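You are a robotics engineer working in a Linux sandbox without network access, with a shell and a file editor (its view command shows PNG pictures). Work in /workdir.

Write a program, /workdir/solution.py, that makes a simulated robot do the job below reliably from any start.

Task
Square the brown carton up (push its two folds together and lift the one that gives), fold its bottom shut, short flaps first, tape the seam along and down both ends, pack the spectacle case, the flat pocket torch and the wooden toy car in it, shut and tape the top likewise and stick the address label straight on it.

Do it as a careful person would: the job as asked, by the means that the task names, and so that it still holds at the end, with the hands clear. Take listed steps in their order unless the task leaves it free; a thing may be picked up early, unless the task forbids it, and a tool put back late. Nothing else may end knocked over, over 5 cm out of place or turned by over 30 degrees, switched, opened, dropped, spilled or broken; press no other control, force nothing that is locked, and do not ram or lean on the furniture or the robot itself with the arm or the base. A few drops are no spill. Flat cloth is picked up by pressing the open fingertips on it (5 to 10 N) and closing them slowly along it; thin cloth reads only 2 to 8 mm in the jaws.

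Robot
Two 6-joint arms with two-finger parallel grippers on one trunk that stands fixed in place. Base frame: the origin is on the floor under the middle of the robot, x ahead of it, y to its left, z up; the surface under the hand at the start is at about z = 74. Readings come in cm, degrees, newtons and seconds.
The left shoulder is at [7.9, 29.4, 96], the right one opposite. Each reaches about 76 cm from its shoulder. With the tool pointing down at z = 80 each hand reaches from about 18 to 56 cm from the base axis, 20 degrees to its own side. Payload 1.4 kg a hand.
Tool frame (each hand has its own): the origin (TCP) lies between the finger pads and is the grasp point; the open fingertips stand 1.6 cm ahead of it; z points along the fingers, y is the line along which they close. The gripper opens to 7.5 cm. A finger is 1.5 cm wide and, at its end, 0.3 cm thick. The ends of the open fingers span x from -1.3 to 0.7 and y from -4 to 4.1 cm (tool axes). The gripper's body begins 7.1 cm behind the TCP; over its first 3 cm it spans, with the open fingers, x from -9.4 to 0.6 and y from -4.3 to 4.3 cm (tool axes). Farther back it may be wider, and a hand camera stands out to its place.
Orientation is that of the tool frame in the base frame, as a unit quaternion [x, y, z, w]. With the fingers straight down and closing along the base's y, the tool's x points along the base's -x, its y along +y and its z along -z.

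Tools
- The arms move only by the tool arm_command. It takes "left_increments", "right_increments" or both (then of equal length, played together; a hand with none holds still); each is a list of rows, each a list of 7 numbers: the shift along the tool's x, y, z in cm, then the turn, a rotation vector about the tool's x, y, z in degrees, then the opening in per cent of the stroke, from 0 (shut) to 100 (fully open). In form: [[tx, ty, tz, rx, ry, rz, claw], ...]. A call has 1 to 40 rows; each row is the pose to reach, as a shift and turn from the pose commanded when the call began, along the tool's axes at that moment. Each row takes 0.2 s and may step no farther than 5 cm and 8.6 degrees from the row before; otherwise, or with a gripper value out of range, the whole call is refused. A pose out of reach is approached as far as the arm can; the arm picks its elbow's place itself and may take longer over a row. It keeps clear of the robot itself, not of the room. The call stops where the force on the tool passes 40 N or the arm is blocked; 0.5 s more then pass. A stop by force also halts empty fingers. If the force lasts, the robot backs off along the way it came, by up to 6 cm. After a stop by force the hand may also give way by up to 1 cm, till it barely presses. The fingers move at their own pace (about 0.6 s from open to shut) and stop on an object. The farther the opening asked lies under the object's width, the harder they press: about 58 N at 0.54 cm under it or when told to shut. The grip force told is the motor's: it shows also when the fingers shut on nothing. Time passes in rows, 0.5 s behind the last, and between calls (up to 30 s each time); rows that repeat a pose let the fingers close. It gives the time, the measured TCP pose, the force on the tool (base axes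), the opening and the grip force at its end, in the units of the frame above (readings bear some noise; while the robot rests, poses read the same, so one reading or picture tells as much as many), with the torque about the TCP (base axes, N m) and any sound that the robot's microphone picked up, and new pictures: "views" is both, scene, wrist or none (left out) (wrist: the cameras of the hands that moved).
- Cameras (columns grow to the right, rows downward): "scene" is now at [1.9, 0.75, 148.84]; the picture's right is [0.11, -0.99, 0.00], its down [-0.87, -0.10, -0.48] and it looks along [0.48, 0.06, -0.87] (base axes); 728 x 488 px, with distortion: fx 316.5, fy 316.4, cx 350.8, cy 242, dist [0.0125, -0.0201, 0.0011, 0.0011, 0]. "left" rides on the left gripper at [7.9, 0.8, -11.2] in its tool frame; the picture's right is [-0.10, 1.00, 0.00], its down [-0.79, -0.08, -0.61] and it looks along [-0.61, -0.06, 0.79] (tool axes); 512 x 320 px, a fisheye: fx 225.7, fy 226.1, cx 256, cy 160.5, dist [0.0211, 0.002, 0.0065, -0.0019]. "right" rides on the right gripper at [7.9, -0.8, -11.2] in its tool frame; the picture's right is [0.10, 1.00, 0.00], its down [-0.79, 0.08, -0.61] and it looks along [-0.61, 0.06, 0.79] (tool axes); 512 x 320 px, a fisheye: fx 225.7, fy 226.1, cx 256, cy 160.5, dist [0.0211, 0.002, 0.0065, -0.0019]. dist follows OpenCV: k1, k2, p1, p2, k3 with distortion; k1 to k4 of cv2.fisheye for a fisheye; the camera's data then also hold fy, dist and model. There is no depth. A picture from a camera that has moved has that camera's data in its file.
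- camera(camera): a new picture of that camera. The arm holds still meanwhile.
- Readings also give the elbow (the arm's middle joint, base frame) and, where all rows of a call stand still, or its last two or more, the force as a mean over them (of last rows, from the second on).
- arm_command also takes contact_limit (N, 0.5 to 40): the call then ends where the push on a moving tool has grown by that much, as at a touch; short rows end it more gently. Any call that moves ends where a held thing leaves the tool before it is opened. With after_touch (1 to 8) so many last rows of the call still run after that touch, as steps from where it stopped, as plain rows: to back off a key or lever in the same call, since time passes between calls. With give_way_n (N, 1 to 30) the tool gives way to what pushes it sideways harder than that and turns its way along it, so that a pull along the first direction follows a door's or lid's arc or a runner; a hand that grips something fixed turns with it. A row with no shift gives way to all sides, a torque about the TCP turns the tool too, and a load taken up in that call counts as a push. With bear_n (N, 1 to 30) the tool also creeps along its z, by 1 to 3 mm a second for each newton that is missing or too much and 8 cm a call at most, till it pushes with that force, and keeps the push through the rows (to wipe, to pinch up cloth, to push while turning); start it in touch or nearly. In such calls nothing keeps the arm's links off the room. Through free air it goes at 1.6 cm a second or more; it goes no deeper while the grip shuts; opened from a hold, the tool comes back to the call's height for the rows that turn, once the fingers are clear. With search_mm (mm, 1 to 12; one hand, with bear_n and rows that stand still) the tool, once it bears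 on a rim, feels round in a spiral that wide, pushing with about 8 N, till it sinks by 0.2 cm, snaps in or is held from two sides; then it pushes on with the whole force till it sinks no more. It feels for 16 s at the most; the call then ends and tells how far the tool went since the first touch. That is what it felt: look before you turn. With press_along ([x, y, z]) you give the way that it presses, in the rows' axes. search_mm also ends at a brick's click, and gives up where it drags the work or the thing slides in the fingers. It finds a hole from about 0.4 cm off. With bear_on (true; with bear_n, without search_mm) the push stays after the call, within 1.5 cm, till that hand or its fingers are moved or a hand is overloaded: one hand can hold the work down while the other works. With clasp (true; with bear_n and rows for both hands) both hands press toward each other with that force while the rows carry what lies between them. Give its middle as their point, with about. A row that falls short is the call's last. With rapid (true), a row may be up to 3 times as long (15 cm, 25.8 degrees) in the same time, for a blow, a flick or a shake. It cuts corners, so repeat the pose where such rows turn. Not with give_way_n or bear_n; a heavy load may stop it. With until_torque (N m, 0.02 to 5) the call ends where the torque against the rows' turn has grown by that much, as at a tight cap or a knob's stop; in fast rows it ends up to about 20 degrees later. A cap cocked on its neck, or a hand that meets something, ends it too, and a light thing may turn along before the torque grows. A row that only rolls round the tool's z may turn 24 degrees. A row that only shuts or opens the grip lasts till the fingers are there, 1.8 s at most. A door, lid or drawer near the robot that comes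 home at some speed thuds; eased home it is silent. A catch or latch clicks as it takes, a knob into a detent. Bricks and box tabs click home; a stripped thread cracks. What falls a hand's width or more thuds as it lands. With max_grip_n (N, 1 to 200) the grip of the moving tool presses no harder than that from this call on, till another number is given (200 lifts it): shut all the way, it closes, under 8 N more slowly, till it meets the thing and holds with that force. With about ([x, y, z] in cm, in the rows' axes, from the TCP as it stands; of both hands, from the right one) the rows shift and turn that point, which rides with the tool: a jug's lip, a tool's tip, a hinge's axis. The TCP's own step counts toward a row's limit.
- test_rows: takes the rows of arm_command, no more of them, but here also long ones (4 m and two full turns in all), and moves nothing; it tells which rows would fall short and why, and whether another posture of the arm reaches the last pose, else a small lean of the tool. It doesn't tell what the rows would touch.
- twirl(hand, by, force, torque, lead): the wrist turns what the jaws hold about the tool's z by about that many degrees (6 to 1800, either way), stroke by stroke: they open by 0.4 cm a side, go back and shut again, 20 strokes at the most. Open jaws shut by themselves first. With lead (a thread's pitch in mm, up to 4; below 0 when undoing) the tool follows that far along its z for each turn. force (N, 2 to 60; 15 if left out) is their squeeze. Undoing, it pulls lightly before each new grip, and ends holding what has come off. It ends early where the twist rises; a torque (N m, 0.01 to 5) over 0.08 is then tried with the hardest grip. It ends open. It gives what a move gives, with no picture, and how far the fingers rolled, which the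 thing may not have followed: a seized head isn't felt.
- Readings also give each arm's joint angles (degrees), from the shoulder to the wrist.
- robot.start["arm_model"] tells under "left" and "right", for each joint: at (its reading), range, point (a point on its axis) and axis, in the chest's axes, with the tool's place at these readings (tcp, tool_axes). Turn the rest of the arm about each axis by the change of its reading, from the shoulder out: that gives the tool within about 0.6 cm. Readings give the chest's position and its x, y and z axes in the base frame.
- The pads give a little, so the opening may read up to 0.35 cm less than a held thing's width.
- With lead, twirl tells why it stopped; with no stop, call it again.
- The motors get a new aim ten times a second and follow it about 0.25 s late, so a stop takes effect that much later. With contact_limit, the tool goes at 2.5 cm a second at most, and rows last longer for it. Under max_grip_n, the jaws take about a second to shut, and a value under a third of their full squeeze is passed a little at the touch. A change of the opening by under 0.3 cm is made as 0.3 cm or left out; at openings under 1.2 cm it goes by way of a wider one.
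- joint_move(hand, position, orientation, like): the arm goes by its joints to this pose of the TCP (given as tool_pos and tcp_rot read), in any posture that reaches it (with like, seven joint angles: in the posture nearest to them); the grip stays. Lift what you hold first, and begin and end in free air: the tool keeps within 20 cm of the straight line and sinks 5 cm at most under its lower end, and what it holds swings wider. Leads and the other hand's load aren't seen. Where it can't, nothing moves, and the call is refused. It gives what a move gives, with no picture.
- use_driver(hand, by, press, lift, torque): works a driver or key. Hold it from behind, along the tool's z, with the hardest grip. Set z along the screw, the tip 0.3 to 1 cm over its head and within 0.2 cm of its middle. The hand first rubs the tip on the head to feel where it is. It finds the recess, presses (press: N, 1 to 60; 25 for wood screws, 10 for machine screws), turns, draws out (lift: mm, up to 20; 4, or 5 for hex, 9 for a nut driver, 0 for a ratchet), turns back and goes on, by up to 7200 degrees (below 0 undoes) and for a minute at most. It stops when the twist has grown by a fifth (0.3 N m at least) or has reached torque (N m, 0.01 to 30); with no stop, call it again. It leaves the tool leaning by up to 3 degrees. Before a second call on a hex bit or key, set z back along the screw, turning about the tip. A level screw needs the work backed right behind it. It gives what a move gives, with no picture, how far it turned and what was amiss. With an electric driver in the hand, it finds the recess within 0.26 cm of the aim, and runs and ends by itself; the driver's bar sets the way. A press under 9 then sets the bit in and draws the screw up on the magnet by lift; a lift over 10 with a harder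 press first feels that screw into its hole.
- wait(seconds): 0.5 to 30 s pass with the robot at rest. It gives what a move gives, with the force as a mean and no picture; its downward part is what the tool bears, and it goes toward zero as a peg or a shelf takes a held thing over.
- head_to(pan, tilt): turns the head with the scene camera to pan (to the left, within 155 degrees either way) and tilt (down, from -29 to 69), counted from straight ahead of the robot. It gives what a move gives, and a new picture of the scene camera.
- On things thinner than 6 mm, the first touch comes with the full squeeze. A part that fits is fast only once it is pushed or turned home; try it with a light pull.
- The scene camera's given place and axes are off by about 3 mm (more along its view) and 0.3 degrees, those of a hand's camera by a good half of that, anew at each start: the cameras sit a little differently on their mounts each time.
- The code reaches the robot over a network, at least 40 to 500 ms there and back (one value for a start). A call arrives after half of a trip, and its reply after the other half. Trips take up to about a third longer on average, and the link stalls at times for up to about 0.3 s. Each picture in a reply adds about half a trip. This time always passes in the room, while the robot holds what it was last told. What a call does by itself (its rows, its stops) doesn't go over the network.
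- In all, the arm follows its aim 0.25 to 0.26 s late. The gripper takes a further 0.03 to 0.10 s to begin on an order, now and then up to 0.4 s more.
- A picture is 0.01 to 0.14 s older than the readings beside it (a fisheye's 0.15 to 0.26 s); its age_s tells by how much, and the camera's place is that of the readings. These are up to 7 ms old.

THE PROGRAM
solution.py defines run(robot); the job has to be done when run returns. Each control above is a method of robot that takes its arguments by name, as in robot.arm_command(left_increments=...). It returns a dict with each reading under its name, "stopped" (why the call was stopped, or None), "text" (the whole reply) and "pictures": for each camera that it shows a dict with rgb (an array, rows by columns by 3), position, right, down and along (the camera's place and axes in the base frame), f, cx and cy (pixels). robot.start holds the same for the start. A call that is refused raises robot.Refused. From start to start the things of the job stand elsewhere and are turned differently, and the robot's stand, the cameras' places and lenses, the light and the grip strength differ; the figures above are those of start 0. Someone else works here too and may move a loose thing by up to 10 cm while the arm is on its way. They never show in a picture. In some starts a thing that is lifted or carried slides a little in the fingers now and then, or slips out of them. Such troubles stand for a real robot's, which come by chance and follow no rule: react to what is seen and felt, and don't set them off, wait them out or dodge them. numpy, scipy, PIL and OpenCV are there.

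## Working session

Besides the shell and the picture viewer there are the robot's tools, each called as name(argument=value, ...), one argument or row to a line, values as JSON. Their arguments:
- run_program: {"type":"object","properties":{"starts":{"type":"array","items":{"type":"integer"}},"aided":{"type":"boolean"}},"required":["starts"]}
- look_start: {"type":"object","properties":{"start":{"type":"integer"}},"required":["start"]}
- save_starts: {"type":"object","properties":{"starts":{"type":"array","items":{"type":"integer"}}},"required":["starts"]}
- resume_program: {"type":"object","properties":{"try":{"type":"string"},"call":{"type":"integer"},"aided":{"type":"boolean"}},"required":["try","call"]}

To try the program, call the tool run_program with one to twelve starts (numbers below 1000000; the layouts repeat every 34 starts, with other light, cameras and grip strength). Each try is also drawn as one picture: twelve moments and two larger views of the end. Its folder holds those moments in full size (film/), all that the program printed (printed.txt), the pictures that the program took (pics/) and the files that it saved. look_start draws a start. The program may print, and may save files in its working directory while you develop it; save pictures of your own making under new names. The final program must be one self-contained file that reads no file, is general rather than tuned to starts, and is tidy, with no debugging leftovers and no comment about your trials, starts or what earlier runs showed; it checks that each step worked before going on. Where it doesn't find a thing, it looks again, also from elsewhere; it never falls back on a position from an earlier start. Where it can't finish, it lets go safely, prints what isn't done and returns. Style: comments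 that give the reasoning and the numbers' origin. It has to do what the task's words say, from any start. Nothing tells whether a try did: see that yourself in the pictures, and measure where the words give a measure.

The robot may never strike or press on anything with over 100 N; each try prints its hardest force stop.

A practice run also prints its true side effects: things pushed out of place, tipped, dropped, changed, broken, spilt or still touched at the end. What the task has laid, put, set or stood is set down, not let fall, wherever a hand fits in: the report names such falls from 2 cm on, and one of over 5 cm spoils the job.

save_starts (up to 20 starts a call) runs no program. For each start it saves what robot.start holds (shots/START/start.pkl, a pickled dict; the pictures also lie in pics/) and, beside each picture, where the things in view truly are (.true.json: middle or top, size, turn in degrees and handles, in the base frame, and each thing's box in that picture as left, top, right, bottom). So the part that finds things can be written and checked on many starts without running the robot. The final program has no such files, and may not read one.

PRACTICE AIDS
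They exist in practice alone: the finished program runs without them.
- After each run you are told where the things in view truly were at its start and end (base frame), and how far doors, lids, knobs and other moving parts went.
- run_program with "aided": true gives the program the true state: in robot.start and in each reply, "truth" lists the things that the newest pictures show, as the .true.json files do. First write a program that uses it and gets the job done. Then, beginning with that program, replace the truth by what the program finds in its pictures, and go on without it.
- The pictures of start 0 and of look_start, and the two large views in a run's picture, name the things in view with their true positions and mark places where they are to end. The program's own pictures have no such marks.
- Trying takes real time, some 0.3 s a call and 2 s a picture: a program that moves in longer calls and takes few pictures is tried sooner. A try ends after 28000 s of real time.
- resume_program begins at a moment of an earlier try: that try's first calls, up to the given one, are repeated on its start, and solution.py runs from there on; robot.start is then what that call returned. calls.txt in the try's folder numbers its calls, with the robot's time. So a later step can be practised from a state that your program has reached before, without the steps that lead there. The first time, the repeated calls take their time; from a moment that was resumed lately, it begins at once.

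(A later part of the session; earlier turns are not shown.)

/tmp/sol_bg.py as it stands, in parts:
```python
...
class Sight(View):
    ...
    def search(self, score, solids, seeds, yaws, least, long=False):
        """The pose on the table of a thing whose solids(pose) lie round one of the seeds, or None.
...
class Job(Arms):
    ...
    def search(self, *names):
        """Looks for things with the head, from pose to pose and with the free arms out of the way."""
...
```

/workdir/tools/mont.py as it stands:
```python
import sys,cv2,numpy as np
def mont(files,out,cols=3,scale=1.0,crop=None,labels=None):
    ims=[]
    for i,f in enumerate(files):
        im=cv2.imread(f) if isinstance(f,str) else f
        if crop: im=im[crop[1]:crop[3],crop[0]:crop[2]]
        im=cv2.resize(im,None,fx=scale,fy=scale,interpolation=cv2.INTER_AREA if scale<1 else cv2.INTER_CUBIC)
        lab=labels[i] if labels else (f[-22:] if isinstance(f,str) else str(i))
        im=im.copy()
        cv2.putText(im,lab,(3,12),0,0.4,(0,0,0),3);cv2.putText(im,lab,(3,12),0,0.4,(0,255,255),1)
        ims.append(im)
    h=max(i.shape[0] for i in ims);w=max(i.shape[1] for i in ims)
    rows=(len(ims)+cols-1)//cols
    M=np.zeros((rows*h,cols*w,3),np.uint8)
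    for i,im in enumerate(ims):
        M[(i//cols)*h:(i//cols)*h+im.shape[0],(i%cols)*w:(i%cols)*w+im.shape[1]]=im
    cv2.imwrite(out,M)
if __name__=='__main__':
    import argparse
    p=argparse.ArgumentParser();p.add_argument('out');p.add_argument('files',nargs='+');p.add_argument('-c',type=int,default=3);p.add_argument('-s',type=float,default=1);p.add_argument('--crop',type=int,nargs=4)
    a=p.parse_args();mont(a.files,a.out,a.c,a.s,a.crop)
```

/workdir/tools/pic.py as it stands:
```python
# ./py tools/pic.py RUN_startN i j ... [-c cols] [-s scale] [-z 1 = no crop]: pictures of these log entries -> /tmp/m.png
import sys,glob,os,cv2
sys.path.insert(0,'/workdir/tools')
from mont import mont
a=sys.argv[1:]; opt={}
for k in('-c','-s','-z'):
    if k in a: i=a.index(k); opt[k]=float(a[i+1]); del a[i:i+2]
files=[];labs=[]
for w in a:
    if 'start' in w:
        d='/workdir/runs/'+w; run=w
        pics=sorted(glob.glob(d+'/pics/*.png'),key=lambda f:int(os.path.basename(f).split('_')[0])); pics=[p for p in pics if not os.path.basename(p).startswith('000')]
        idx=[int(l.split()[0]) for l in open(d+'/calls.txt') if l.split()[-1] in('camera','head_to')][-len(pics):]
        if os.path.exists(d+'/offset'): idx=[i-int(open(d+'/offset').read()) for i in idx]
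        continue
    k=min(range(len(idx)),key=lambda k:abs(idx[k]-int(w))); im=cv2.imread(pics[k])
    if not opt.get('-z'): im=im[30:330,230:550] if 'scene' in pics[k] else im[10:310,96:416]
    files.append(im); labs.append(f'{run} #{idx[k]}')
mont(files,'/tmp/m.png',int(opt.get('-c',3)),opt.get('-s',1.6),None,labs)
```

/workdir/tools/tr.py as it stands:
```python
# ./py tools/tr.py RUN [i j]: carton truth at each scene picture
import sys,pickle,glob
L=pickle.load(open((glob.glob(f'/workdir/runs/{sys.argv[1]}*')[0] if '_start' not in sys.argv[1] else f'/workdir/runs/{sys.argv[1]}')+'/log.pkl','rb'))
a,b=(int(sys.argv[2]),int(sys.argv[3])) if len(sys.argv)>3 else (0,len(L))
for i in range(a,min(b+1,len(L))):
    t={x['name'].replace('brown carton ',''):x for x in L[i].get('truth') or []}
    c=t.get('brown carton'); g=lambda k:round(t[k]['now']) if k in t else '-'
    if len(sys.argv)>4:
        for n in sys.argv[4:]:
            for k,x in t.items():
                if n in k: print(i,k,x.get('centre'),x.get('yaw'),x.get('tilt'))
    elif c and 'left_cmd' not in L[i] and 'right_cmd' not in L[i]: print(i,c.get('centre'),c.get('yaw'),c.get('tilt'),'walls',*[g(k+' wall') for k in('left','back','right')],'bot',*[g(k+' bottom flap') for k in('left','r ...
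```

```bash
cd /workdir && grep -n "def grasp_flap" -A42 src/steps3.py; grep -n "def again_if_missed" -A22 src/steps*.py; grep -n "def see_again" -A22 src/steps*.py; grep -n "def arrive" -A22 src/steps*.py
```

```text
306:def grasp_flap(job, hand, opening, way, shear=0):
307-    arrive(job, hand, opening, way[0], shear)
308-    job.move(hand, *[job.ahead(hand, T) for T in way[1:]], step=1.5)
309-    job.jaws(hand, 0)
310-    if not job.pinching(hand):
311-        job.missed.append(way[-1])
312-        job.jaws(hand, opening)
313-        job.move(hand, *way[-2::-1])
314-        see_again(job, shear)
315-        raise Missed("cannot get hold of a flap")
316-    job.missed.clear()
317-
318-
319-def pinch(along, slant, flip, reach=5.8):
320-    """The hand on a flap, in the flap's frame. With a slant of 90 it comes along the crease."""
321-    return pose([along, 0, reach], frame(vec(sin(slant), 0, -cos(slant)), y=flip * Y))
322-
323-
324-def at_bench(job, carton, shear):
325-    """The carton on the bench. However it is sheared, its far wall is in the same place."""
326-    carton = carton.but(T=job.bench, shear=shear)
327-    return carton.moved((job.bench[:3, 1] - carton.across) * WIDTH / 2).resting()
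328-
329-
330-def carton_way(job, start, skip=()):
331-    """Poses of the carton from lying to standing on the bench, on the way that keeps farthest from other things."""
332-    goal = at_bench(job, start, start.shear)
333-    yaw = wrap(bearing(goal.seam) - bearing(start.seam))
334-    upright = pose(start.middle, goal.moved(yaw=-yaw).T[:3, :3])
335-
336-    def way(lift, late_shift, late_turn):
337-        found = []
338-        for t in np.linspace(0, 1, 9):
339-            carton = start.but(T=blend(start.T, upright, min(1, 1.15 * t)))
340-            carton = carton.moved((goal.middle - start.middle) * t ** late_shift, yaw * t ** late_turn)
341-            found.append(carton.resting(lift * min(1, 5 * t, 4 * (1 - t))))
342-        return found
343-
344-    best = (-99, None)
345-    for choice in itertools.product((3, 5.5), (0.6, 1, 2), (0.6, 1, 2)):
346-        cartons = way(*choice)
347-        free = room(np.vstack([filled(c.blocks()) for c in cartons[1:-1]]), job.others("carton", *skip) + TRUNK)
348-        best = max(best, (free, cartons), key=lambda entry: entry[0])
src/steps3.py:287:def again_if_missed(step):
src/steps3.py-288-    """Repeats a step if the carton turns out to be elsewhere before the hand has done anything to it."""
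src/steps3.py-289-    def repeated(job, *args):
src/steps3.py-290-        for _ in range(4):
src/steps3.py-291-            try:
src/steps3.py-292-                return step(job, *args)
src/steps3.py-293-            except Missed:
src/steps3.py-294-                pass
src/steps3.py-295-        return step(job, *args)
src/steps3.py-296-    return repeated
src/steps3.py-297-
src/steps3.py-298-
src/steps3.py-299-def arrive(job, hand, opening, T, shear=0):
src/steps3.py-300-    job.opening[hand] = opening
src/steps3.py-301-    job.travel(hand, T)
src/steps3.py-302-    if not still_there(job, shear):
src/steps3.py-303-        raise Missed("the carton does not stay in place")
src/steps3.py-304-
src/steps3.py-305-
src/steps3.py-306-def grasp_flap(job, hand, opening, way, shear=0):
src/steps3.py-307-    arrive(job, hand, opening, way[0], shear)
src/steps3.py-308-    job.move(hand, *[job.ahead(hand, T) for T in way[1:]], step=1.5)
src/steps3.py-309-    job.jaws(hand, 0)
src/steps3.py:276:def see_again(job, shear=0):
src/steps3.py-277-    if not job.see_carton(job.carton, shear):
src/steps3.py-278-        raise Failed("lost sight of the carton")
src/steps3.py-279-    return job.carton
src/steps3.py-280-
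src/steps3.py-281-
src/steps3.py-282-def still_there(job, shear=0):
src/steps3.py-283-    before = job.carton
src/steps3.py-284-    return not differ(see_again(job, shear).T, before.T, 1.5, 5)
src/steps3.py-285-
src/steps3.py-286-
src/steps3.py-287-def again_if_missed(step):
src/steps3.py-288-    """Repeats a step if the carton turns out to be elsewhere before the hand has done anything to it."""
src/steps3.py-289-    def repeated(job, *args):
src/steps3.py-290-        for _ in range(4):
src/steps3.py-291-            try:
src/steps3.py-292-                return step(job, *args)
src/steps3.py-293-            except Missed:
src/steps3.py-294-                pass
src/steps3.py-295-        return step(job, *args)
src/steps3.py-296-    return repeated
src/steps3.py-297-
src/steps3.py-298-
src/steps3.py:299:def arrive(job, hand, opening, T, shear=0):
src/steps3.py-300-    job.opening[hand] = opening
src/steps3.py-301-    job.travel(hand, T)
src/steps3.py-302-    if not still_there(job, shear):
src/steps3.py-303-        raise Missed("the carton does not stay in place")
src/steps3.py-304-
src/steps3.py-305-
src/steps3.py-306-def grasp_flap(job, hand, opening, way, shear=0):
src/steps3.py-307-    arrive(job, hand, opening, way[0], shear)
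src/steps3.py-308-    job.move(hand, *[job.ahead(hand, T) for T in way[1:]], step=1.5)
src/steps3.py-309-    job.jaws(hand, 0)
src/steps3.py-310-    if not job.pinching(hand):
src/steps3.py-311-        job.missed.append(way[-1])
src/steps3.py-312-        job.jaws(hand, opening)
src/steps3.py-313-        job.move(hand, *way[-2::-1])
src/steps3.py-314-        see_again(job, shear)
src/steps3.py-315-        raise Missed("cannot get hold of a flap")
src/steps3.py-316-    job.missed.clear()
src/steps3.py-317-
src/steps3.py-318-
src/steps3.py-319-def pinch(along, slant, flip, reach=5.8):
src/steps3.py-320-    """The hand on a flap, in the flap's frame. With a slant of 90 it comes along the crease."""
src/steps3.py-321-    return pose([along, 0, reach], frame(vec(sin(slant), 0, -cos(slant)), y=flip * Y))
```

```bash
cd /workdir && sed -n 196,236p runs/081_start56/printed.txt | cut -c1-260; ls runs/081_start56/pics | grep png | awk -F_ '$1>=1100 && $1<=1185' | tr '\n' ' '; ./py tools/tr.py 081_start56 1100 1182 carton | cut -c1-200
```

```text
== spread_near_flap #1105 t2081 cpu132
   seen [ 45.9 -24.2  79.4] -60 90 moved [ 0.1 -0.1] err [ 0.8 -0.5  0.1] 0 true shear [87.6] tilt 90
== hold_short_flaps #1109 t2092 cpu133
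  !! margin 1117 left -1.4 [-55.  59.  29. -89.  -4.  80.] fold_long_flap
#1117 t2104 l [ 41.  -13.9  87.6] e [ 0.1 -0.3  2.6] 5 F [-0.  1.  7.] w 0.26  left hand out of reach, approached as far as the arm can: row 1 (row 1: joint 4 at its end (1 is at the shoulder); short by 0.6 cm and 4.0 d
   seen [ 45.5 -24.   79.4] -58 90 moved [ 0.5 -0.6] err [ 1.  -0.9 -0. ] 0 true shear [87.6] tilt 90
  !! margin 1129 left -2.1 [-54.  55.  30. -90.  -4.  72.] finish_long_flap
   seen [ 44.7 -22.9  79.4] -58 90 moved [-0.8  1.2] err [ 0.7 -0.5  0.2] 0 true shear [87.6] tilt 90
== finish_long_flap #1135 t2137 cpu133
== slide_to #1135 t2137 cpu133
   seen [ 44.9 -23.8  79.4] -58 90 moved [ 0.2 -0.9] err [ 0.7 -0.9  0.2] -3 true shear [87.6] tilt 90
   seen [ 45.8 -24.2  79.4] -61 90 moved [ 0.9 -0.4] err [ 0.8 -1.  -0. ] -3 true shear [87.6] tilt 91
   seen [ 46.4 -24.7  79.4] -58 90 moved [ 0.5 -0.5] err [ 0.9 -1.   0.2] -3 true shear [87.6] tilt 90
   seen [ 48.1 -25.5  79.4] -65 90 moved [ 1.8 -0.8] err [ 1.2 -1.3 -0.7] -4 true shear [87.6] tilt 93
   seen [ 48.5 -25.3  79.4] -62 90 moved [0.4 0.2] err [ 0.9 -1.   0.2] -3 true shear [87.6] tilt 90
   seen [ 50.4 -26.5  79.4] -73 90 moved [ 1.8 -1.3] err [ 0.8 -1.8 -1.6] -5 true shear [87.6] tilt 96
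   seen [ 51.3 -26.   79.4] -68 90 moved [1.  0.5] err [ 0.8 -0.8  0.1] 0 true shear [87.6] tilt 90
#1163 t2171 l [ 38.1 -20.5  91.7] e [ 0.6 -0.6  0.8] 3 F [1. 0. 2.] w 5.54  left hand out of reach, approached as far as the arm can: row 1 (row 1: the arm can't take that pose from this posture; short by 0.0 cm and 
   seen [ 51.5 -26.3  79.4] -70 90 moved [ 0.1 -0.3] err [ 1.2 -1.3 -1.3] -3 true shear [87.6] tilt 95
  plan -0.5 take a long flap by its end (9.0, 90) l work3/ball8@3=1.0
   seen [ 50.5 -25.9  79.4] -62 90 moved [-0.9  0.4] err [ 0.9 -0.7  0.1] 0 true shear [87.6] tilt 90
Trouble: the carton does not stay in place
   at #1168  ['shut_end:2283', 'shut_near_flap:2263', 'pinch_long_flap:2100', 'grasp_flap:1758', 'arrive:1754']
   seen [ 50.5 -25.8  79.4] -63 90 moved [-0.   0.1] err [ 0.9 -0.7  0.1] -1 true shear [] tilt 90
== take_stock #1172 t2183 cpu137
   seen [ 50.6 -26.   79.4] -63 90 moved [ 0.1 -0.1] err [ 0.9 -0.8  0.1] -1 true shear [87.6] tilt 90
   clasp 1.6 lacking 2.8 nearer 0.0 give 0.19
   clasp 1.6 lacking -3.8 nearer 0.5 give 0.19
   seen [ 45.9 -23.9  79.4] -59 90 moved [ 0.9 -0.5] err [ 0.9 -0.8  0.1] -1 true shear [87.6] tilt 90
== slide_to #1181 t2206 cpu138
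== slide_to #1182 t2212 cpu138
  plan -0.5 take a long flap by its end (9.0, 90) l own@1=0.5
   seen [ 45.8 -23.9  79.4] -61 90 moved [-0.2  0. ] err [ 0.8 -0.9  0.1] -3 true shear [87.6] tilt 90
   seen [ 49.4 -24.4  79.4] -67 90 moved [ 3.6 -0.4] err [ 0.6 -0.5  0.1] 0 true shear [87.6] tilt 90
   seen [ 49.4 -24.3  79.4] -67 90 moved [0.1 0. ] err [ 0.6 -0.4  0.1] 0 true shear [87.6] tilt 90
   seen [ 49.6 -24.3  79.4] -67 90 moved [0.2 0. ] err [ 0.8 -0.6  0.2] 1 true shear [87.6] tilt 90
   seen [ 49.1 -21.9  79.4] -54 90 moved [4.1 1.5] err [ 1.1 -0.7  0.2] -1 true shear [88.8] tilt 89
   seen [ 48.9 -21.5  79.4] -54 90 moved [-0.2  0.4] err [ 0.9 -0.5  0.2] 0 true shear [88.8] tilt 90
== finish_long_flap #1220 t2279 cpu140
== shut_end #1221 t2286 cpu140
   seen [ 49.  -21.5  79.4] -55 90 moved [ 0.  -0.1] err [ 0.9 -0.6  0.2] -1 true shear [88.8] tilt 90
1100_scene.png 1104_scene.png 1106_scene.png 1114_scene.png 1116_scene.png 1120_scene.png 1122_scene.png 1125_scene.png 1128_scene.png 1135_scene.png 1147_scene.png 1164_scene.png 1166_scene.png 1171_scene.png 1173_scene.png 1178_scene.png 1179_scene.png 1180_scene.png 1182_scene.png 1100 brown carton [52.2, -19.6, 79.3] -60.0 90
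1101 brown carton [52.2, -19.6, 79.2] -60.0 90
1102 brown carton [52.2, -19.5, 79.3] -60.0 90
1103 brown carton [52.2, -19.6, 79.3] -60.0 90
1104 brown carton [52.2, -19.6, 79.3] -60.0 90
1105 brown carton [52.2, -19.6, 79.3] -60.0 90
1106 brown carton [52.2, -19.6, 79.3] -60.0 90
1107 brown carton [51.6, -18.5, 79.3] -56.0 90
1108 brown carton [51.6, -18.5, 79.3] -56.0 90
1109 brown carton [51.6, -18.5, 79.3] -56.0 90
1110 brown carton [51.5, -18.4, 79.3] -56.0 90
1111 brown carton [51.5, -18.4, 79.3] -56.0 90
1112 brown carton [51.4, -18.7, 79.5] -58.0 90
1113 brown carton [51.4, -18.7, 79.5] -58.0 90
1114 brown carton [51.4, -18.8, 79.5] -58.0 90
1115 brown carton [51.3, -18.8, 79.5] -58.0 90
1116 brown carton [51.4, -18.8, 79.4] -58.0 90
1117 brown carton [51.4, -18.8, 79.4] -58.0 90
1118 brown carton [51.4, -18.8, 79.4] -58.0 90
1119 brown carton [51.4, -18.8, 79.4] -58.0 90
1120 brown carton [51.4, -18.8, 79.4] -58.0 90
1121 brown carton [51.4, -18.8, 79.4] -58.0 90
1122 brown carton [51.4, -18.8, 79.4] -58.0 90
1123 brown carton [51.4, -18.8, 79.4] -58.0 90
1124 brown carton [51.4, -18.8, 79.4] -58.0 90
1125 brown carton [51.4, -18.8, 79.4] -58.0 90
1126 brown carton [51.4, -18.8, 79.4] -58.0 90
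1127 brown carton [51.4, -18.8, 79.3] -58.0 90
1128 brown carton [51.4, -18.8, 79.2] -58.0 90
1129 brown carton [51.4, -18.8, 79.2] -58.0 90
1130 brown carton [50.9, -18.0, 79.2] -58.0 90
1131 brown carton [50.9, -18.0, 79.2] -58.0 90
1132 brown carton [50.9, -18.0, 79.2] -58.0 90
1133 brown carton [50.9, -18.0, 79.2] -58.0 90
1134 brown carton [50.9, -18.0, 79.2] -58.0 90
1135 brown carton [50.9, -18.0, 79.2] -58.0 90
1136 brown carton [51.1, -18.5, 79.2] -55.0 90
1137 brown carton [51.1, -18.5, 79.2] -55.0 90
1138 brown carton [51.1, -18.6, 79.3] -55.0 90
1139 brown carton [52.2, -18.9, 79.2] -58.0 90
1140 brown carton [52.2, -19.1, 79.2] -59.0 90
1141 brown carton [52.2, -19.2, 79.4] -58.0 91
1142 brown carton [52.2, -19.2, 79.4] -58.0 91
1143 brown carton [52.4, -19.4, 79.2] -55.0 90
1144 brown carton [52.4, -19.4, 79.2] -55.0 90
1145 brown carton [52.5, -19.6, 79.2] -56.0 90
1146 brown carton [54.8, -20.0, 79.2] -61.0 90
1147 brown carton [54.8, -20.6, 79.2] -62.0 90
1148 brown carton [54.4, -20.7, 80.1] -62.0 93
1149 brown carton [54.4, -20.7, 80.1] -62.0 93
1150 brown carton [54.4, -20.7, 80.1] -62.0 93
1151 brown carton [54.4, -20.7, 80.1] -61.0 93
1152 brown carton [54.9, -20.5, 79.2] -59.0 90
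1153 brown carton [54.9, -20.5, 79.2] -59.0 90
1154 brown carton [55.0, -20.6, 79.2] -60.0 90
1155 brown carton [58.2, -21.7, 79.2] -67.0 90
1156 brown carton [57.9, -22.2, 80.1] -68.0 93
1157 brown carton [57.4, -22.4, 81.0] -68.0 96
1158 brown carton [57.4, -22.4, 81.0] -68.0 96
1159 brown carton [58.1, -22.2, 79.3] -68.0 90
1160 brown carton [58.1, -22.2, 79.3] -68.0 90
1161 brown carton [58.7, -22.5, 79.3] -69.0 90
1162 brown carton [60.7, -23.8, 79.3] -74.0 90
1163 brown carton [59.2, -23.8, 81.8] -72.0 100
1164 brown carton [57.9, -22.2, 80.7] -67.0 95
1165 brown carton [57.9, -22.2, 80.7] -67.0 95
1166 brown carton [56.9, -21.4, 79.3] -62.0 90
1167 brown carton [56.9, -21.4, 79.3] -62.0 90
1168 brown carton [56.9, -21.4, 79.3] -62.0 90
1169 brown carton [56.9, -21.4, 79.3] -62.0 90
1170 brown carton [56.9, -21.4, 79.3] -62.0 90
1171 brown carton [56.9, -21.4, 79.3] -62.0 90
1172 brown carton [56.9, -21.4, 79.3] -62.0 90
1173 brown carton [56.9, -21.4, 79.3] -62.0 90
1174 brown carton [56.9, -21.4, 79.3] -62.0 90
1175 brown carton [56.9, -21.4, 79.3] -62.0 90
1176 brown carton [56.9, -21.4, 79.3] -62.0 90
1177 brown carton [57.4, -21.9, 79.3] -62.0 90
1178 brown carton [57.8, -22.1, 79.2] -62.0 90
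1179 brown carton [52.1, -19.0, 79.3] -58.0 90
1180 brown carton [52.1, -19.0, 79.3] -58.0 90
1181 brown carton [52.1, -19.0, 79.3] -58.0 90
1182 brown carton [52.1, -19.0, 79.3] -58.0 90
```

```bash
cd /workdir && ./py tools/pic.py 081_start56 1128 1135 1147 1164 1166 1171 -c 3 -z 1 -s 2
```

```text
(no output)
```

View /tmp/m.png

```text
read_image /tmp/m.png failed: ret.returncode=1, ret.stderr=b'convert: the picture is 4368x1952 pixels; each side may be at most 4096\n'
```

```bash
cd /workdir && cat tools/pic.py; ./py tools/pic.py 081_start56 1128 1135 1147 1164 1166 1171 -c 3 -s 0.8
```

```text
# ./py tools/pic.py RUN_startN i j ... [-c cols] [-s scale] [-z 1 = no crop]: pictures of these log entries -> /tmp/m.png
import sys,glob,os,cv2
sys.path.insert(0,'/workdir/tools')
from mont import mont
a=sys.argv[1:]; opt={}
for k in('-c','-s','-z'):
    if k in a: i=a.index(k); opt[k]=float(a[i+1]); del a[i:i+2]
files=[];labs=[]
for w in a:
    if 'start' in w:
        d='/workdir/runs/'+w; run=w
        pics=sorted(glob.glob(d+'/pics/*.png'),key=lambda f:int(os.path.basename(f).split('_')[0])); pics=[p for p in pics if not os.path.basename(p).startswith('000')]
        idx=[int(l.split()[0]) for l in open(d+'/calls.txt') if l.split()[-1] in('camera','head_to')][-len(pics):]
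        if os.path.exists(d+'/offset'): idx=[i-int(open(d+'/offset').read()) for i in idx]
        continue
    k=min(range(len(idx)),key=lambda k:abs(idx[k]-int(w))); im=cv2.imread(pics[k])
    if not opt.get('-z'): im=im[30:330,230:550] if 'scene' in pics[k] else im[10:310,96:416]
    files.append(im); labs.append(f'{run} #{idx[k]}')
mont(files,'/tmp/m.png',int(opt.get('-c',3)),opt.get('-s',1.6),None,labs)
```

View /tmp/m.png

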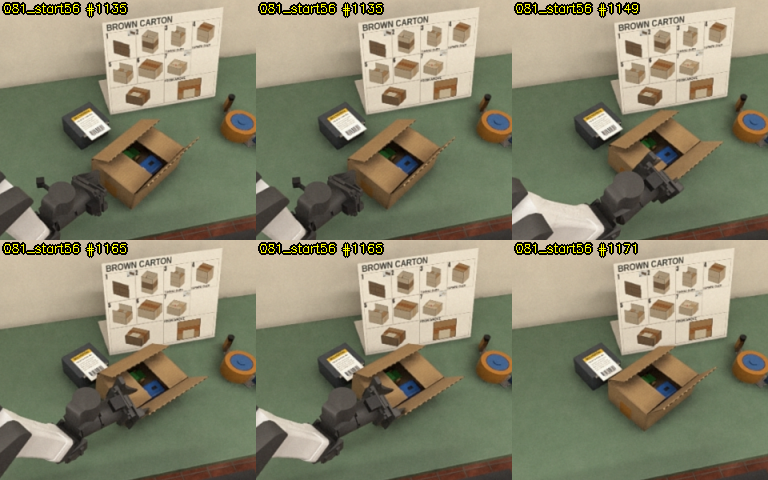

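```bash
cd /workdir && cat > /tmp/z.py <<'E'
import cv2,glob,numpy as np
d='/workdir/runs/081_start56/pics/'
import os
pics=sorted(glob.glob(d+'*.png'),key=lambda f:int(os.path.basename(f).split('_')[0])); pics=[p for p in pics if not os.path.basename(p).startswith('000')]
idx=[int(l.split()[0]) for l in open('/workdir/runs/081_start56/calls.txt') if l.split()[-1] in('camera','head_to')][-len(pics):]
print([(i,os.path.basename(p)) for i,p in zip(idx,pics) if 1100<i<1200])
ims=[cv2.resize(cv2.imread(p)[130:330,250:510],None,fx=2.4,fy=2.4,interpolation=cv2.INTER_CUBIC) for i,p in zip(idx,pics) if 1130<i<1172][:6]
cv2.imwrite('/tmp/m.png',np.vstack([np.hstack(ims[:2]),np.hstack(ims[2:4])]))
E
./py /tmp/z.py; grep -n "def off_flap" -A16 src/steps3.py; grep -n "^SPREAD" src/*.py
```

```text
[(1106, '1135_scene.png'), (1118, '1147_scene.png'), (1135, '1164_scene.png'), (1137, '1166_scene.png'), (1142, '1171_scene.png'), (1144, '1173_scene.png'), (1149, '1178_scene.png'), (1150, '1179_scene.png'), (1151, '1180_scene.png'), (1153, '1182_scene.png'), (1158, '1187_scene.png'), (1160, '1189_scene.png'), (1165, '1194_scene.png'), (1168, '1197_scene.png'), (1171, '1200_scene.png'), (1172, '1201_scene.png'), (1175, '1204_scene.png'), (1181, '1210_scene.png'), (1185, '1214_scene.png'), (1190, '1219_scene.png'), (1192, '1221_scene.png'), (1195, '1224_scene.png')]
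404:def off_flap(job, hand, k):
405-    """Opens a pinch and leaves over the flap's edge."""
406-    job.jaws(hand, 3.5)
407-    job.move(hand, shifted(job.aim[hand], 5.5 * job.carton.hinge(k)[:3, 2]))
408-
409-
410-@again_if_missed
411-def take_long_flap(job, hand, cartons):
412-    """A hand takes its long flap from above, on its own half, with a grip that it can keep through these poses of the
413-    carton. If the other hand holds its flap, it is taken to go along."""
414-    k, mate, cartons = LONG_FLAP[hand], other(hand), [job.carton] * 2 + cartons
415-    mates = job.pinching(mate) and job.shapes(mate, holding(job, mate, cartons))
416-
417-    def way(*choice):
418-        held = [c.hinge(k) @ pinch(*choice) for c in cartons]
419-        return [shifted(held[0], 5 * Z)] + held[1:]
420-
src/steps3.py:401:SPREAD = -38  # a long flap that is bent out so far springs back to about -17 degrees
```

View /tmp/m.png

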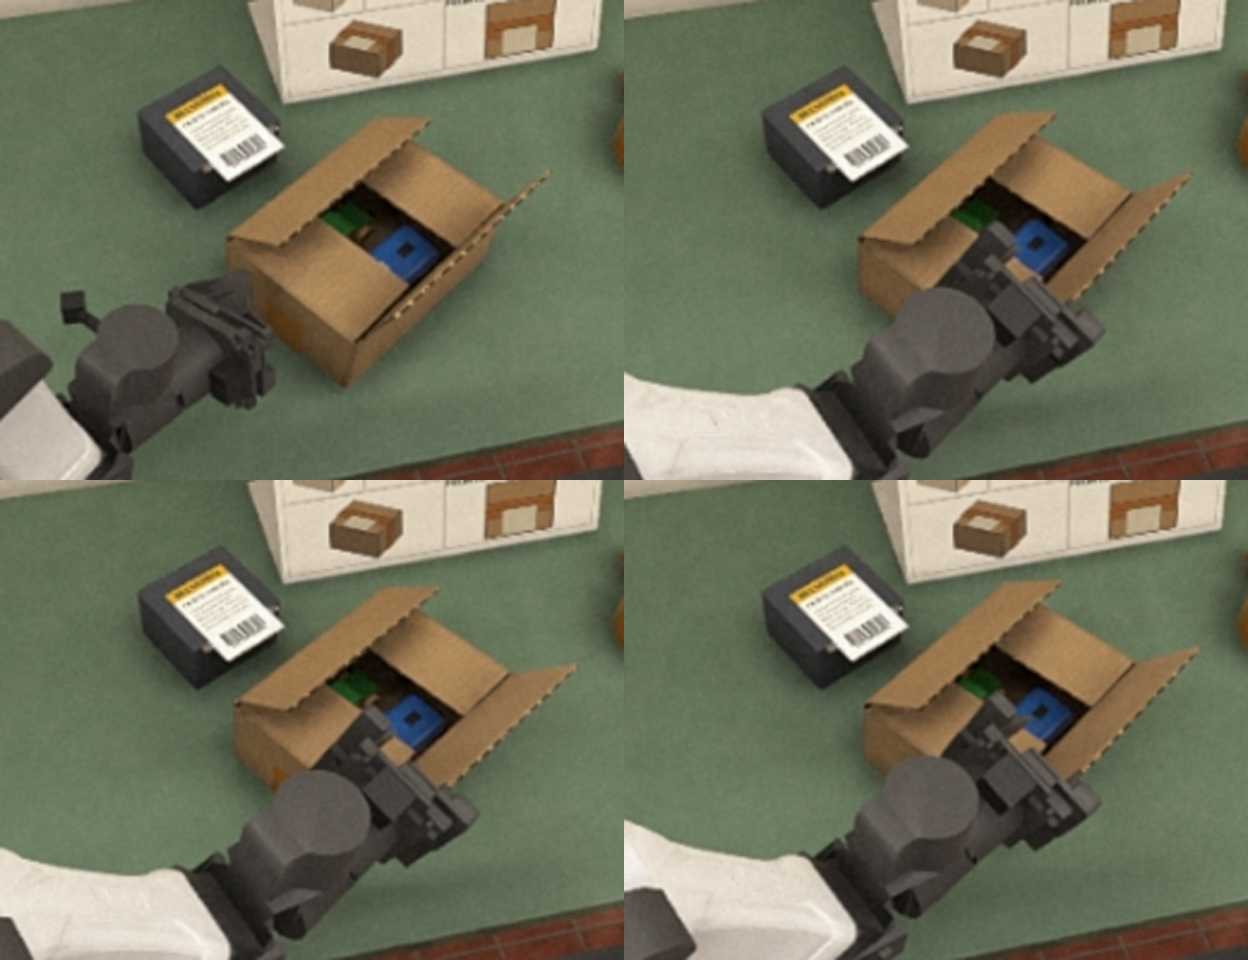

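```bash
cd /workdir && cat tools/lg.py; for r in runs/080_start* runs/081_start*; do n=$(basename $r); ./py tools/lg.py $n 0 2000 2>/dev/null | awk -v n=$n '$3=="l" && / w 5\.[45]/ {print n, $0}' | grep -E " p -?[0-9] " | python3 -c "
import sys,re
out=[]
for l in sys.stdin:
    m=re.search(r'lag \[\s*(\S+)\s+(\S+)\s+(\S+?)\s*\]',l); z=float(m.group(3))
    if z>1.2: out.append(l.split()[1]+':%.1f'%z)
print('$n',out)
"; done
```

```text
# ./py tools/lg.py RUN [i j]: tips, tool z, commands and forces of a run's log
import sys,pickle,glob,numpy as np
exec(open('/workdir/src/geo.py').read()); TIP=vec(-0.3,0,1.6); np.set_printoptions(precision=1,suppress=True,linewidth=200)
L=pickle.load(open((glob.glob(f'/workdir/runs/{sys.argv[1]}*')[0] if '_start' not in sys.argv[1] else f'/workdir/runs/{sys.argv[1]}')+'/log.pkl','rb'))
a,b=(int(sys.argv[2]),int(sys.argv[3])) if len(sys.argv)>3 else (0,len(L))
for i in range(a,min(b+1,len(L))):
    r=L[i]
    for h in HANDS:
        if h+'_cmd' in r:
            T=pose(r[h+'_tool_pos'],Rot.from_quat(r[h+'_tcp_rot']).as_matrix()); C=r[h+'_cmd']; z=T[:3,2]
            print(i,f"t{r['t']:.0f}",h[0],'tip',apply(T,TIP),'lag',apply(T,TIP)-apply(C,TIP),'az %.0f p %.0f'%(bearing(z),90-acos(-z[2])),'y',T[:3,1],'F',np.round(r[h+'_ft_force']),'w',r[h+'_grip_width'],r.get('tag',''))
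080_start1 []
080_start10 []
080_start15 []
080_start16 []
080_start17 []
080_start18 []
080_start19 []
080_start4 []
081_start39 []
081_start43 []
081_start46 []
081_start55 []
081_start56 ['1138:4.2', '1140:3.5', '1145:3.8', '1147:2.4', '1154:3.5', '1156:1.5', '1161:1.9', '1186:3.0', '1188:2.0']
081_start57 []
081_start58 []
081_start59 []
081_start60 []
081_start61 []
081_start62 []
081_start63 []
```

```bash
cd /workdir && cat /tmp/dry_all.txt | cut -c1-200 | tail -60
```

```text
(no output)
```

```bash
cd /workdir && cat src/arms.py
```

```text
# ---------------------------------------------------------------- moving
class Failed(Exception):
    """A step did not work and the job cannot go on."""


class Stopped(Failed):
    """A move ended early, for the hand met something."""


class Slipped(Stopped):
    """A move ended early, for the hand lost what it held."""


class Missed(Failed):
    """A thing was not where the hand went for it."""


def differ(A, B, shift, turn):
    """Whether two poses are more than so many centimetres or degrees apart."""
    return max(np.divide(gap(A, B), (shift, turn))) > 1


def other(hand):
    return HANDS[hand == "left"]


def tip_at(p, R):
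    """The tool pose that has the finger ends at p."""
    return pose(p - R @ TIP, R)


def pointing(p, pitch, azimuth, roll=0):
    """Finger ends at p, pointing down by pitch. With no roll the jaws are level and the camera is below."""
    z = heading(azimuth) * cos(pitch) - Z * sin(pitch)
    return tip_at(p, frame(z, y=heading(azimuth + 90)) @ rot(Z, roll))


def drawn_back(T, by):
    return T @ pose([0, 0, -by])


def outward(hand, T):
    """The level way from an arm's shoulder to a pose."""
    return unit((T[:3, 3] - BASE[hand]) * vec(1, 1, 0))


def steps(A, B, step, turn):
    d, a = gap(A, B)
    return max(1, int(np.ceil(max(d / step, a / turn) - 1e-6)))


Plan = namedtuple("Plan", "score choice way")


def strictly(free):
    """A lack of room counts fourfold where the robot itself would stop short."""
    return min(free, 4 * free)


def feasible(plan, what, least=-3.0):
    """The balls round the hand are generous, so a plan may cut into them a little."""
    if plan.score < least:
        raise Failed("found no way to " + what)
    return plan


class Arms:
    """Turns poses in the base frame into rows, and keeps track of what was commanded."""

    def __init__(self, robot):
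        self.robot, self.heard = robot, []
        self.note(robot.start)
        self.aim = {h: self.at(h) for h in HANDS}
        self.opening = {h: self.width(h) for h in HANDS}
        self.load = {h: np.zeros((0, 4)) for h in HANDS}  # balls round a held thing, in the tool frame
        self.blocks, self.walls = {}, []  # what stands in the room, by name, and the carton's own walls and flaps
        self.missed = []  # poses in which the jaws have just failed to get hold
        self.random = np.random.default_rng(0)

    def note(self, reply):
        if "left_tool_pos" in reply:
            self.now = reply
        self.heard += reply.get("text", "").partition("heard:")[2].split("\n")[0].replace(",", " ").split()
        return reply

    def call(self, name, **args):
        try:
            return self.note(getattr(self.robot, name)(**args))
        except self.robot.Refused as refusal:
            raise Failed("the robot refused a call: %s" % refusal) from refusal

    def at(self, hand):
        return pose(self.now[hand + "_tool_pos"], Rot.from_quat(self.now[hand + "_tcp_rot"]).as_matrix())

    def tip(self, hand):
        return apply(self.at(hand), TIP)

    def lag(self, hand):
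        return self.tip(hand) - apply(self.aim[hand], TIP)

    def width(self, hand):
        return self.now[hand + "_grip_width"]

    def force(self, hand):
        return vec(*self.now[hand + "_ft_force"])

    def play(self, paths, **options):
        """One row for each pose."""
        count = max(map(len, paths.values()))
        paths = {h: p + p[-1:] * (count - len(p)) for h, p in paths.items()}
        for i in range(0, count, 40):
            for h, path in paths.items():
                moves = [inv(self.aim[h]) @ T for T in path[i:i + 40]]
                claw = float(np.clip(self.opening[h] / 0.075, 0, 100))
                options[h + "_increments"] = [[*M[:3, 3].tolist(), *rotvec(M[:3, :3]).tolist(), claw] for M in moves]
            reply = self.call("arm_command", **options)
            for h, path in paths.items():
                short = reply["stopped"] or h + " hand out of reach" in reply["text"]
                self.aim[h] = self.at(h) if short else path[i:i + 40][-1]
            slipped = "left the tool" in str(reply["stopped"])
            if slipped and all(self.opening[h] > 2 for h in paths):
                # Jaws that are not shut have only brushed something.
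                row = i + int(re.search(r"row (\d+)", reply["stopped"])[1]) - 1
                return self.glide(**{h: path[row:] for h, path in paths.items()})
            if reply["stopped"]:
                raise (Slipped if slipped else Stopped)("a move was %s" % reply["stopped"])

    def glide(self, left=(), right=(), step=2.5, turn=7, hold=0, **options):
        """Straight moves through the given poses, both hands in step."""
        ways = {h: list(w) for h, w in zip(HANDS, (left, right)) if len(w)}
        paths, last = {h: [] for h in ways}, dict(self.aim)
        for i in range(max(map(len, ways.values()))):
            goals = {h: w[min(i, len(w) - 1)] for h, w in ways.items()}
            n = max(steps(last[h], T, step, turn) for h, T in goals.items())
            for h, T in goals.items():
                paths[h] += [blend(last[h], T, (k + 1) / n) for k in range(n)]
            last = goals
        self.play({h: p + p[-1:] * hold for h, p in paths.items()}, **options)

    def move(self, hand, *way, **options):
        self.glide(**{hand: way}, **options)

    def jaws(self, hand, opening, **options):
        self.opening[hand] = opening
        self.play({hand: [self.aim[hand]] * 3}, **options)

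    def ahead(self, hand, T):
        """The command that brings the hand to T if it lags as it does now."""
        return T @ inv(self.at(hand)) @ self.aim[hand]

    def settle(self, goals, within=0.25, axes=(1, 1, 1), turn=False):
        """Makes up for the soft joints' lag till the readings are at the goals. Gives the lag by hand."""
        if turn:
            self.glide(**{h: [self.ahead(h, T)] for h, T in goals.items()})
        for _ in range(2):
            errors = {h: (T[:3, 3] - self.at(h)[:3, 3]) * axes for h, T in goals.items()}
            if max(np.linalg.norm(e) for e in errors.values()) < within:
                break
            self.glide(**{h: [shifted(self.aim[h], np.clip(e, -1.5, 1.5))] for h, e in errors.items()})
        return {h: self.aim[h][:3, 3] - T[:3, 3] for h, T in goals.items()}

    def feel(self, hands, way, force=5.0, step=0.3, farthest=3.0):
        """Edges the hands on till each meets something. Gives where their finger ends then read.

        The hands must have come that way already, so that the joints' friction is in the first reading. Steps are
        short since an upright hand is as stiff as 30 N a centimetre.
        """
        before = {h: self.force(h) @ way for h in hands}
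        going = list(hands)
        for _ in range(int(farthest / step)):
            self.glide(**{h: [shifted(self.aim[h], step * way)] for h in going})
            going = [h for h in going if before[h] - self.force(h) @ way < force]
            if not going:
                break
        return {h: self.tip(h) for h in hands}

    def press(self, hand, T, force):
        """Pushes with the finger ends at T, and puts the push right by its reading. Along the fingers the hand is so stiff
        that an error of a few millimetres would drive them into the card."""
        goal, free, push = self.ahead(hand, T), self.force(hand), 0.6 * force
        # The command for a push lies centimetres to the side, so the hand has to touch first.
        self.move(hand, goal, step=1)
        for _ in range(3):
            self.move(hand, loaded(hand, goal, (push, apply(T, TIP))), step=1, hold=2)
            if (self.tip(hand) - apply(T, TIP)) @ unit(force) > 1.5:
                raise Stopped("there is nothing to press on")
            push = push + 0.8 * (force + self.force(hand) - free)

    def body(self, hand):
        """Balls round an arm where it is now."""
        return self.shape(hand, solve(hand, self.at(hand))[0])

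    def shape(self, hand, q, opening=None):
        """Balls round an arm and what it holds."""
        b = balls(hand, q, self.opening[hand] if opening is None else opening)
        load = self.load[hand]
        if len(load):
            b = np.vstack([np.column_stack([apply(chain(hand, q)[0], load[:, :3]), load[:, 3]]), b])
        return b

    def shapes(self, hand, way, opening=None):
        return [self.shape(hand, solve(hand, T)[0], w) for T, w in zip(way, np.broadcast_to(opening, len(way)))]

    def clearances(self, hand, q, mate):
        """The room between an arm and each thing that it could run into."""
        b = self.shape(hand, q)
        return vec(*[room(b, blocks) for blocks in (*self.blocks.values(), self.walls)],
                   (b[:, 2] - b[:, 3]).min() - TABLE, own_room(hand, b), between(b, mate))

    def route(self, hand, goal, keep=3.0):
        """Joint angles along a free way to a pose: straight if possible, else by two random trees."""
        mate = self.body(other(hand))
        ends = [np.clip(solve(hand, T)[0], Q_LO + 0.5, Q_HI - 0.5) for T in (self.aim[hand], goal)]
        tight = [self.clearances(hand, q, mate) for q in ends]
        places = [chain(hand, q)[0][:3, 3] for q in ends]

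        def free(q):
            # Less room has to do close to an end that has less itself.
            p = chain(hand, q)[0][:3, 3]
            need = np.minimum(*[c - 0.9 / keep + 0.15 * np.linalg.norm(p - e) for c, e in zip(tight, places)])
            return all(self.clearances(hand, q, mate) > np.minimum(keep, need))

        def joined(a, b):
            n = int(np.abs((b - a) * vec(1, 1, 0.8, 0.5, 0.5, 0.4)).max() / 2) + 1
            return all(free(a + (b - a) * k / n) for k in sorted(range(1, n + 1), key=lambda k: -(k & -k)))

        if joined(*ends):
            return ends
        trees = [[(q, None)] for q in ends]
        for tree, T in zip(trees, (self.aim[hand], goal)):
            # From a tight spot, the way out is mostly upward or backward.
            for q, margin in (solve(hand, shifted(drawn_back(T, back), up * Z)) for back in (0, 6) for up in (5, 14)):
                if margin > 0 and joined(tree[0][0], q):
                    tree.append((q, tree[0]))
        lo = np.maximum(np.minimum(*ends) - 50, vec(-100, -60, -70, -80, -75, -112))
        hi = np.minimum(np.maximum(*ends) + 50, vec(100, 80, 80, 84, 75, 112))
        for k in range(1200):
            mine, theirs = trees[k % 2], trees[1 - k % 2]
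            target = theirs[k // 2][0] if k < 2 * len(theirs) and k < 10 else self.random.uniform(lo, hi)
            near = min(mine, key=lambda node: np.linalg.norm(node[0] - target))
            q = near[0] + (target - near[0]) * min(1, 35 / np.linalg.norm(target - near[0]))
            if not joined(near[0], q):
                continue
            mine.append((q, near))
            meet = min(theirs, key=lambda node: np.linalg.norm(node[0] - q))
            if joined(q, meet[0]):
                halves = [[], []]
                for half, node in zip(halves, (mine[-1], meet) if k % 2 == 0 else (meet, mine[-1])):
                    while node:
                        half.append(node[0])
                        node = node[1]
                way = halves[0][::-1] + halves[1]
                for _ in range(40):
                    i, j = sorted(self.random.choice(len(way) - 1, 2))
                    a, b = (way[n] + (way[n + 1] - way[n]) * self.random.uniform() for n in (i, j))
                    if i < j and joined(a, b):
                        way[i + 1:j + 1] = [a, b]
                return way
        if keep > 1:
            return self.route(hand, goal, keep / 2)
        raise Failed("found no free way for the %s arm" % hand)

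    def travel(self, hand, goal, step=4.0, turn=8.0):
        """A move through free air, round whatever is known to stand there."""
        for _ in range(3):
            self.play({hand: self.rows_to(hand, goal, step, turn)})
            # No friction or load drags a hand this far: the robot has cut a move short, and its aim is not the one noted here.
            if not differ(self.at(hand), goal, *((4.5, 13) if len(self.load[hand]) else (1.1, 5))):
                return
            self.aim[hand] = self.at(hand)
        raise Failed("the %s arm does not get through" % hand)

    def rows_to(self, hand, goal, step, turn):
        way = self.route(hand, goal)
        fine = [chain(hand, a + (b - a) * t)[0] for a, b in zip(way, way[1:])
                for t in np.linspace(0, 1, int(np.abs(b - a).max() * 1.5) + 2)[1:]][:-1] + [goal]
        path, last = [], self.aim[hand]
        for T, after in zip(fine, fine[1:] + [None]):
            if after is None or steps(last, after, step, turn) > 1:
                n = steps(last, T, step, turn)
                path += [blend(last, T, (k + 1) / n) for k in range(n)]
                last = T
        return path

    def rate(self, hand, way, opening=None, skip=(), work=None, mates=None, floor=-99.0):
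        """The least room along a way, in cm; 5 degrees to a joint's limit count as 1 cm.

        For each pose, opening may give the jaws' width, work the blocks that the finger ends work on,
        and mates the other arm's balls.
        """
        blocks = [k for name, ks in self.blocks.items() if name not in skip for k in ks]
        solved, held = [], len(self.load[hand])
        worst = 99.0 if all(differ(T, bad, 1.5, 10) for T in way for bad in self.missed) else -0.5
        for T in way:
            q, margin = solve(hand, T)
            worst = min(worst, strictly(margin / 5))
            if worst <= floor:
                return worst
            solved.append(q)
        for i, (q, width) in enumerate(zip(solved, np.broadcast_to(opening, len(way)))):
            b = self.shape(hand, q, width)
            # The finger ends are meant to touch; what lies behind them may come close, if it must.
            rest = np.delete(b[held:], FINGER_ENDS, 0)
            near = min(room(rest, work[i] if work else ()), (rest[:, 2] - rest[:, 3]).min() - TABLE)
            worst = min(worst, room(b, blocks), strictly(own_room(hand, b)), 2.5 * near)
            if mates:
                worst = min(worst, strictly(between(b, mates[i])))
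            if worst <= floor:
                break
        return worst

    def choose(self, hand, make, choices, cost=None, enough=3.0, **rating):
        """Of the ways that make() gives for the choices (if any), the one with the most room, less its cost."""
        best = Plan(-99.0, None, None)
        priced = [(cost(*choice) if cost else 0, choice) for choice in itertools.product(*choices)]
        for price, choice in sorted(priced, key=lambda entry: entry[0]):
            way = make(*choice) if enough - price > best.score else None
            if way:
                score = min(enough, self.rate(hand, way, floor=best.score + price, **rating)) - price
                if score > best.score:
                    best = Plan(score, choice, way)
        return best

    def choose_both(self, make, choices, **options):
        """Ways that the two hands can go at the same time; choices and ways are given by hand."""
        alone = {h: self.choose(h, partial(make, h), choices, **options) for h in HANDS}
        best = Plan(-99.0, None, None)
        if min(plan.score for plan in alone.values()) <= best.score:
            return best
        for first in HANDS:
            score, choice, way = alone[first]
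            second = other(first)
            mates = self.shapes(first, way, options.get("opening"))
            mate = self.choose(second, partial(make, second), choices, mates=mates, **options)
            if min(score, mate.score) > best.score:
                best = Plan(min(score, mate.score), {first: choice, second: mate.choice}, {first: way, second: mate.way})
            if best.score >= min(plan.score for plan in alone.values()):
                break
        return best
```

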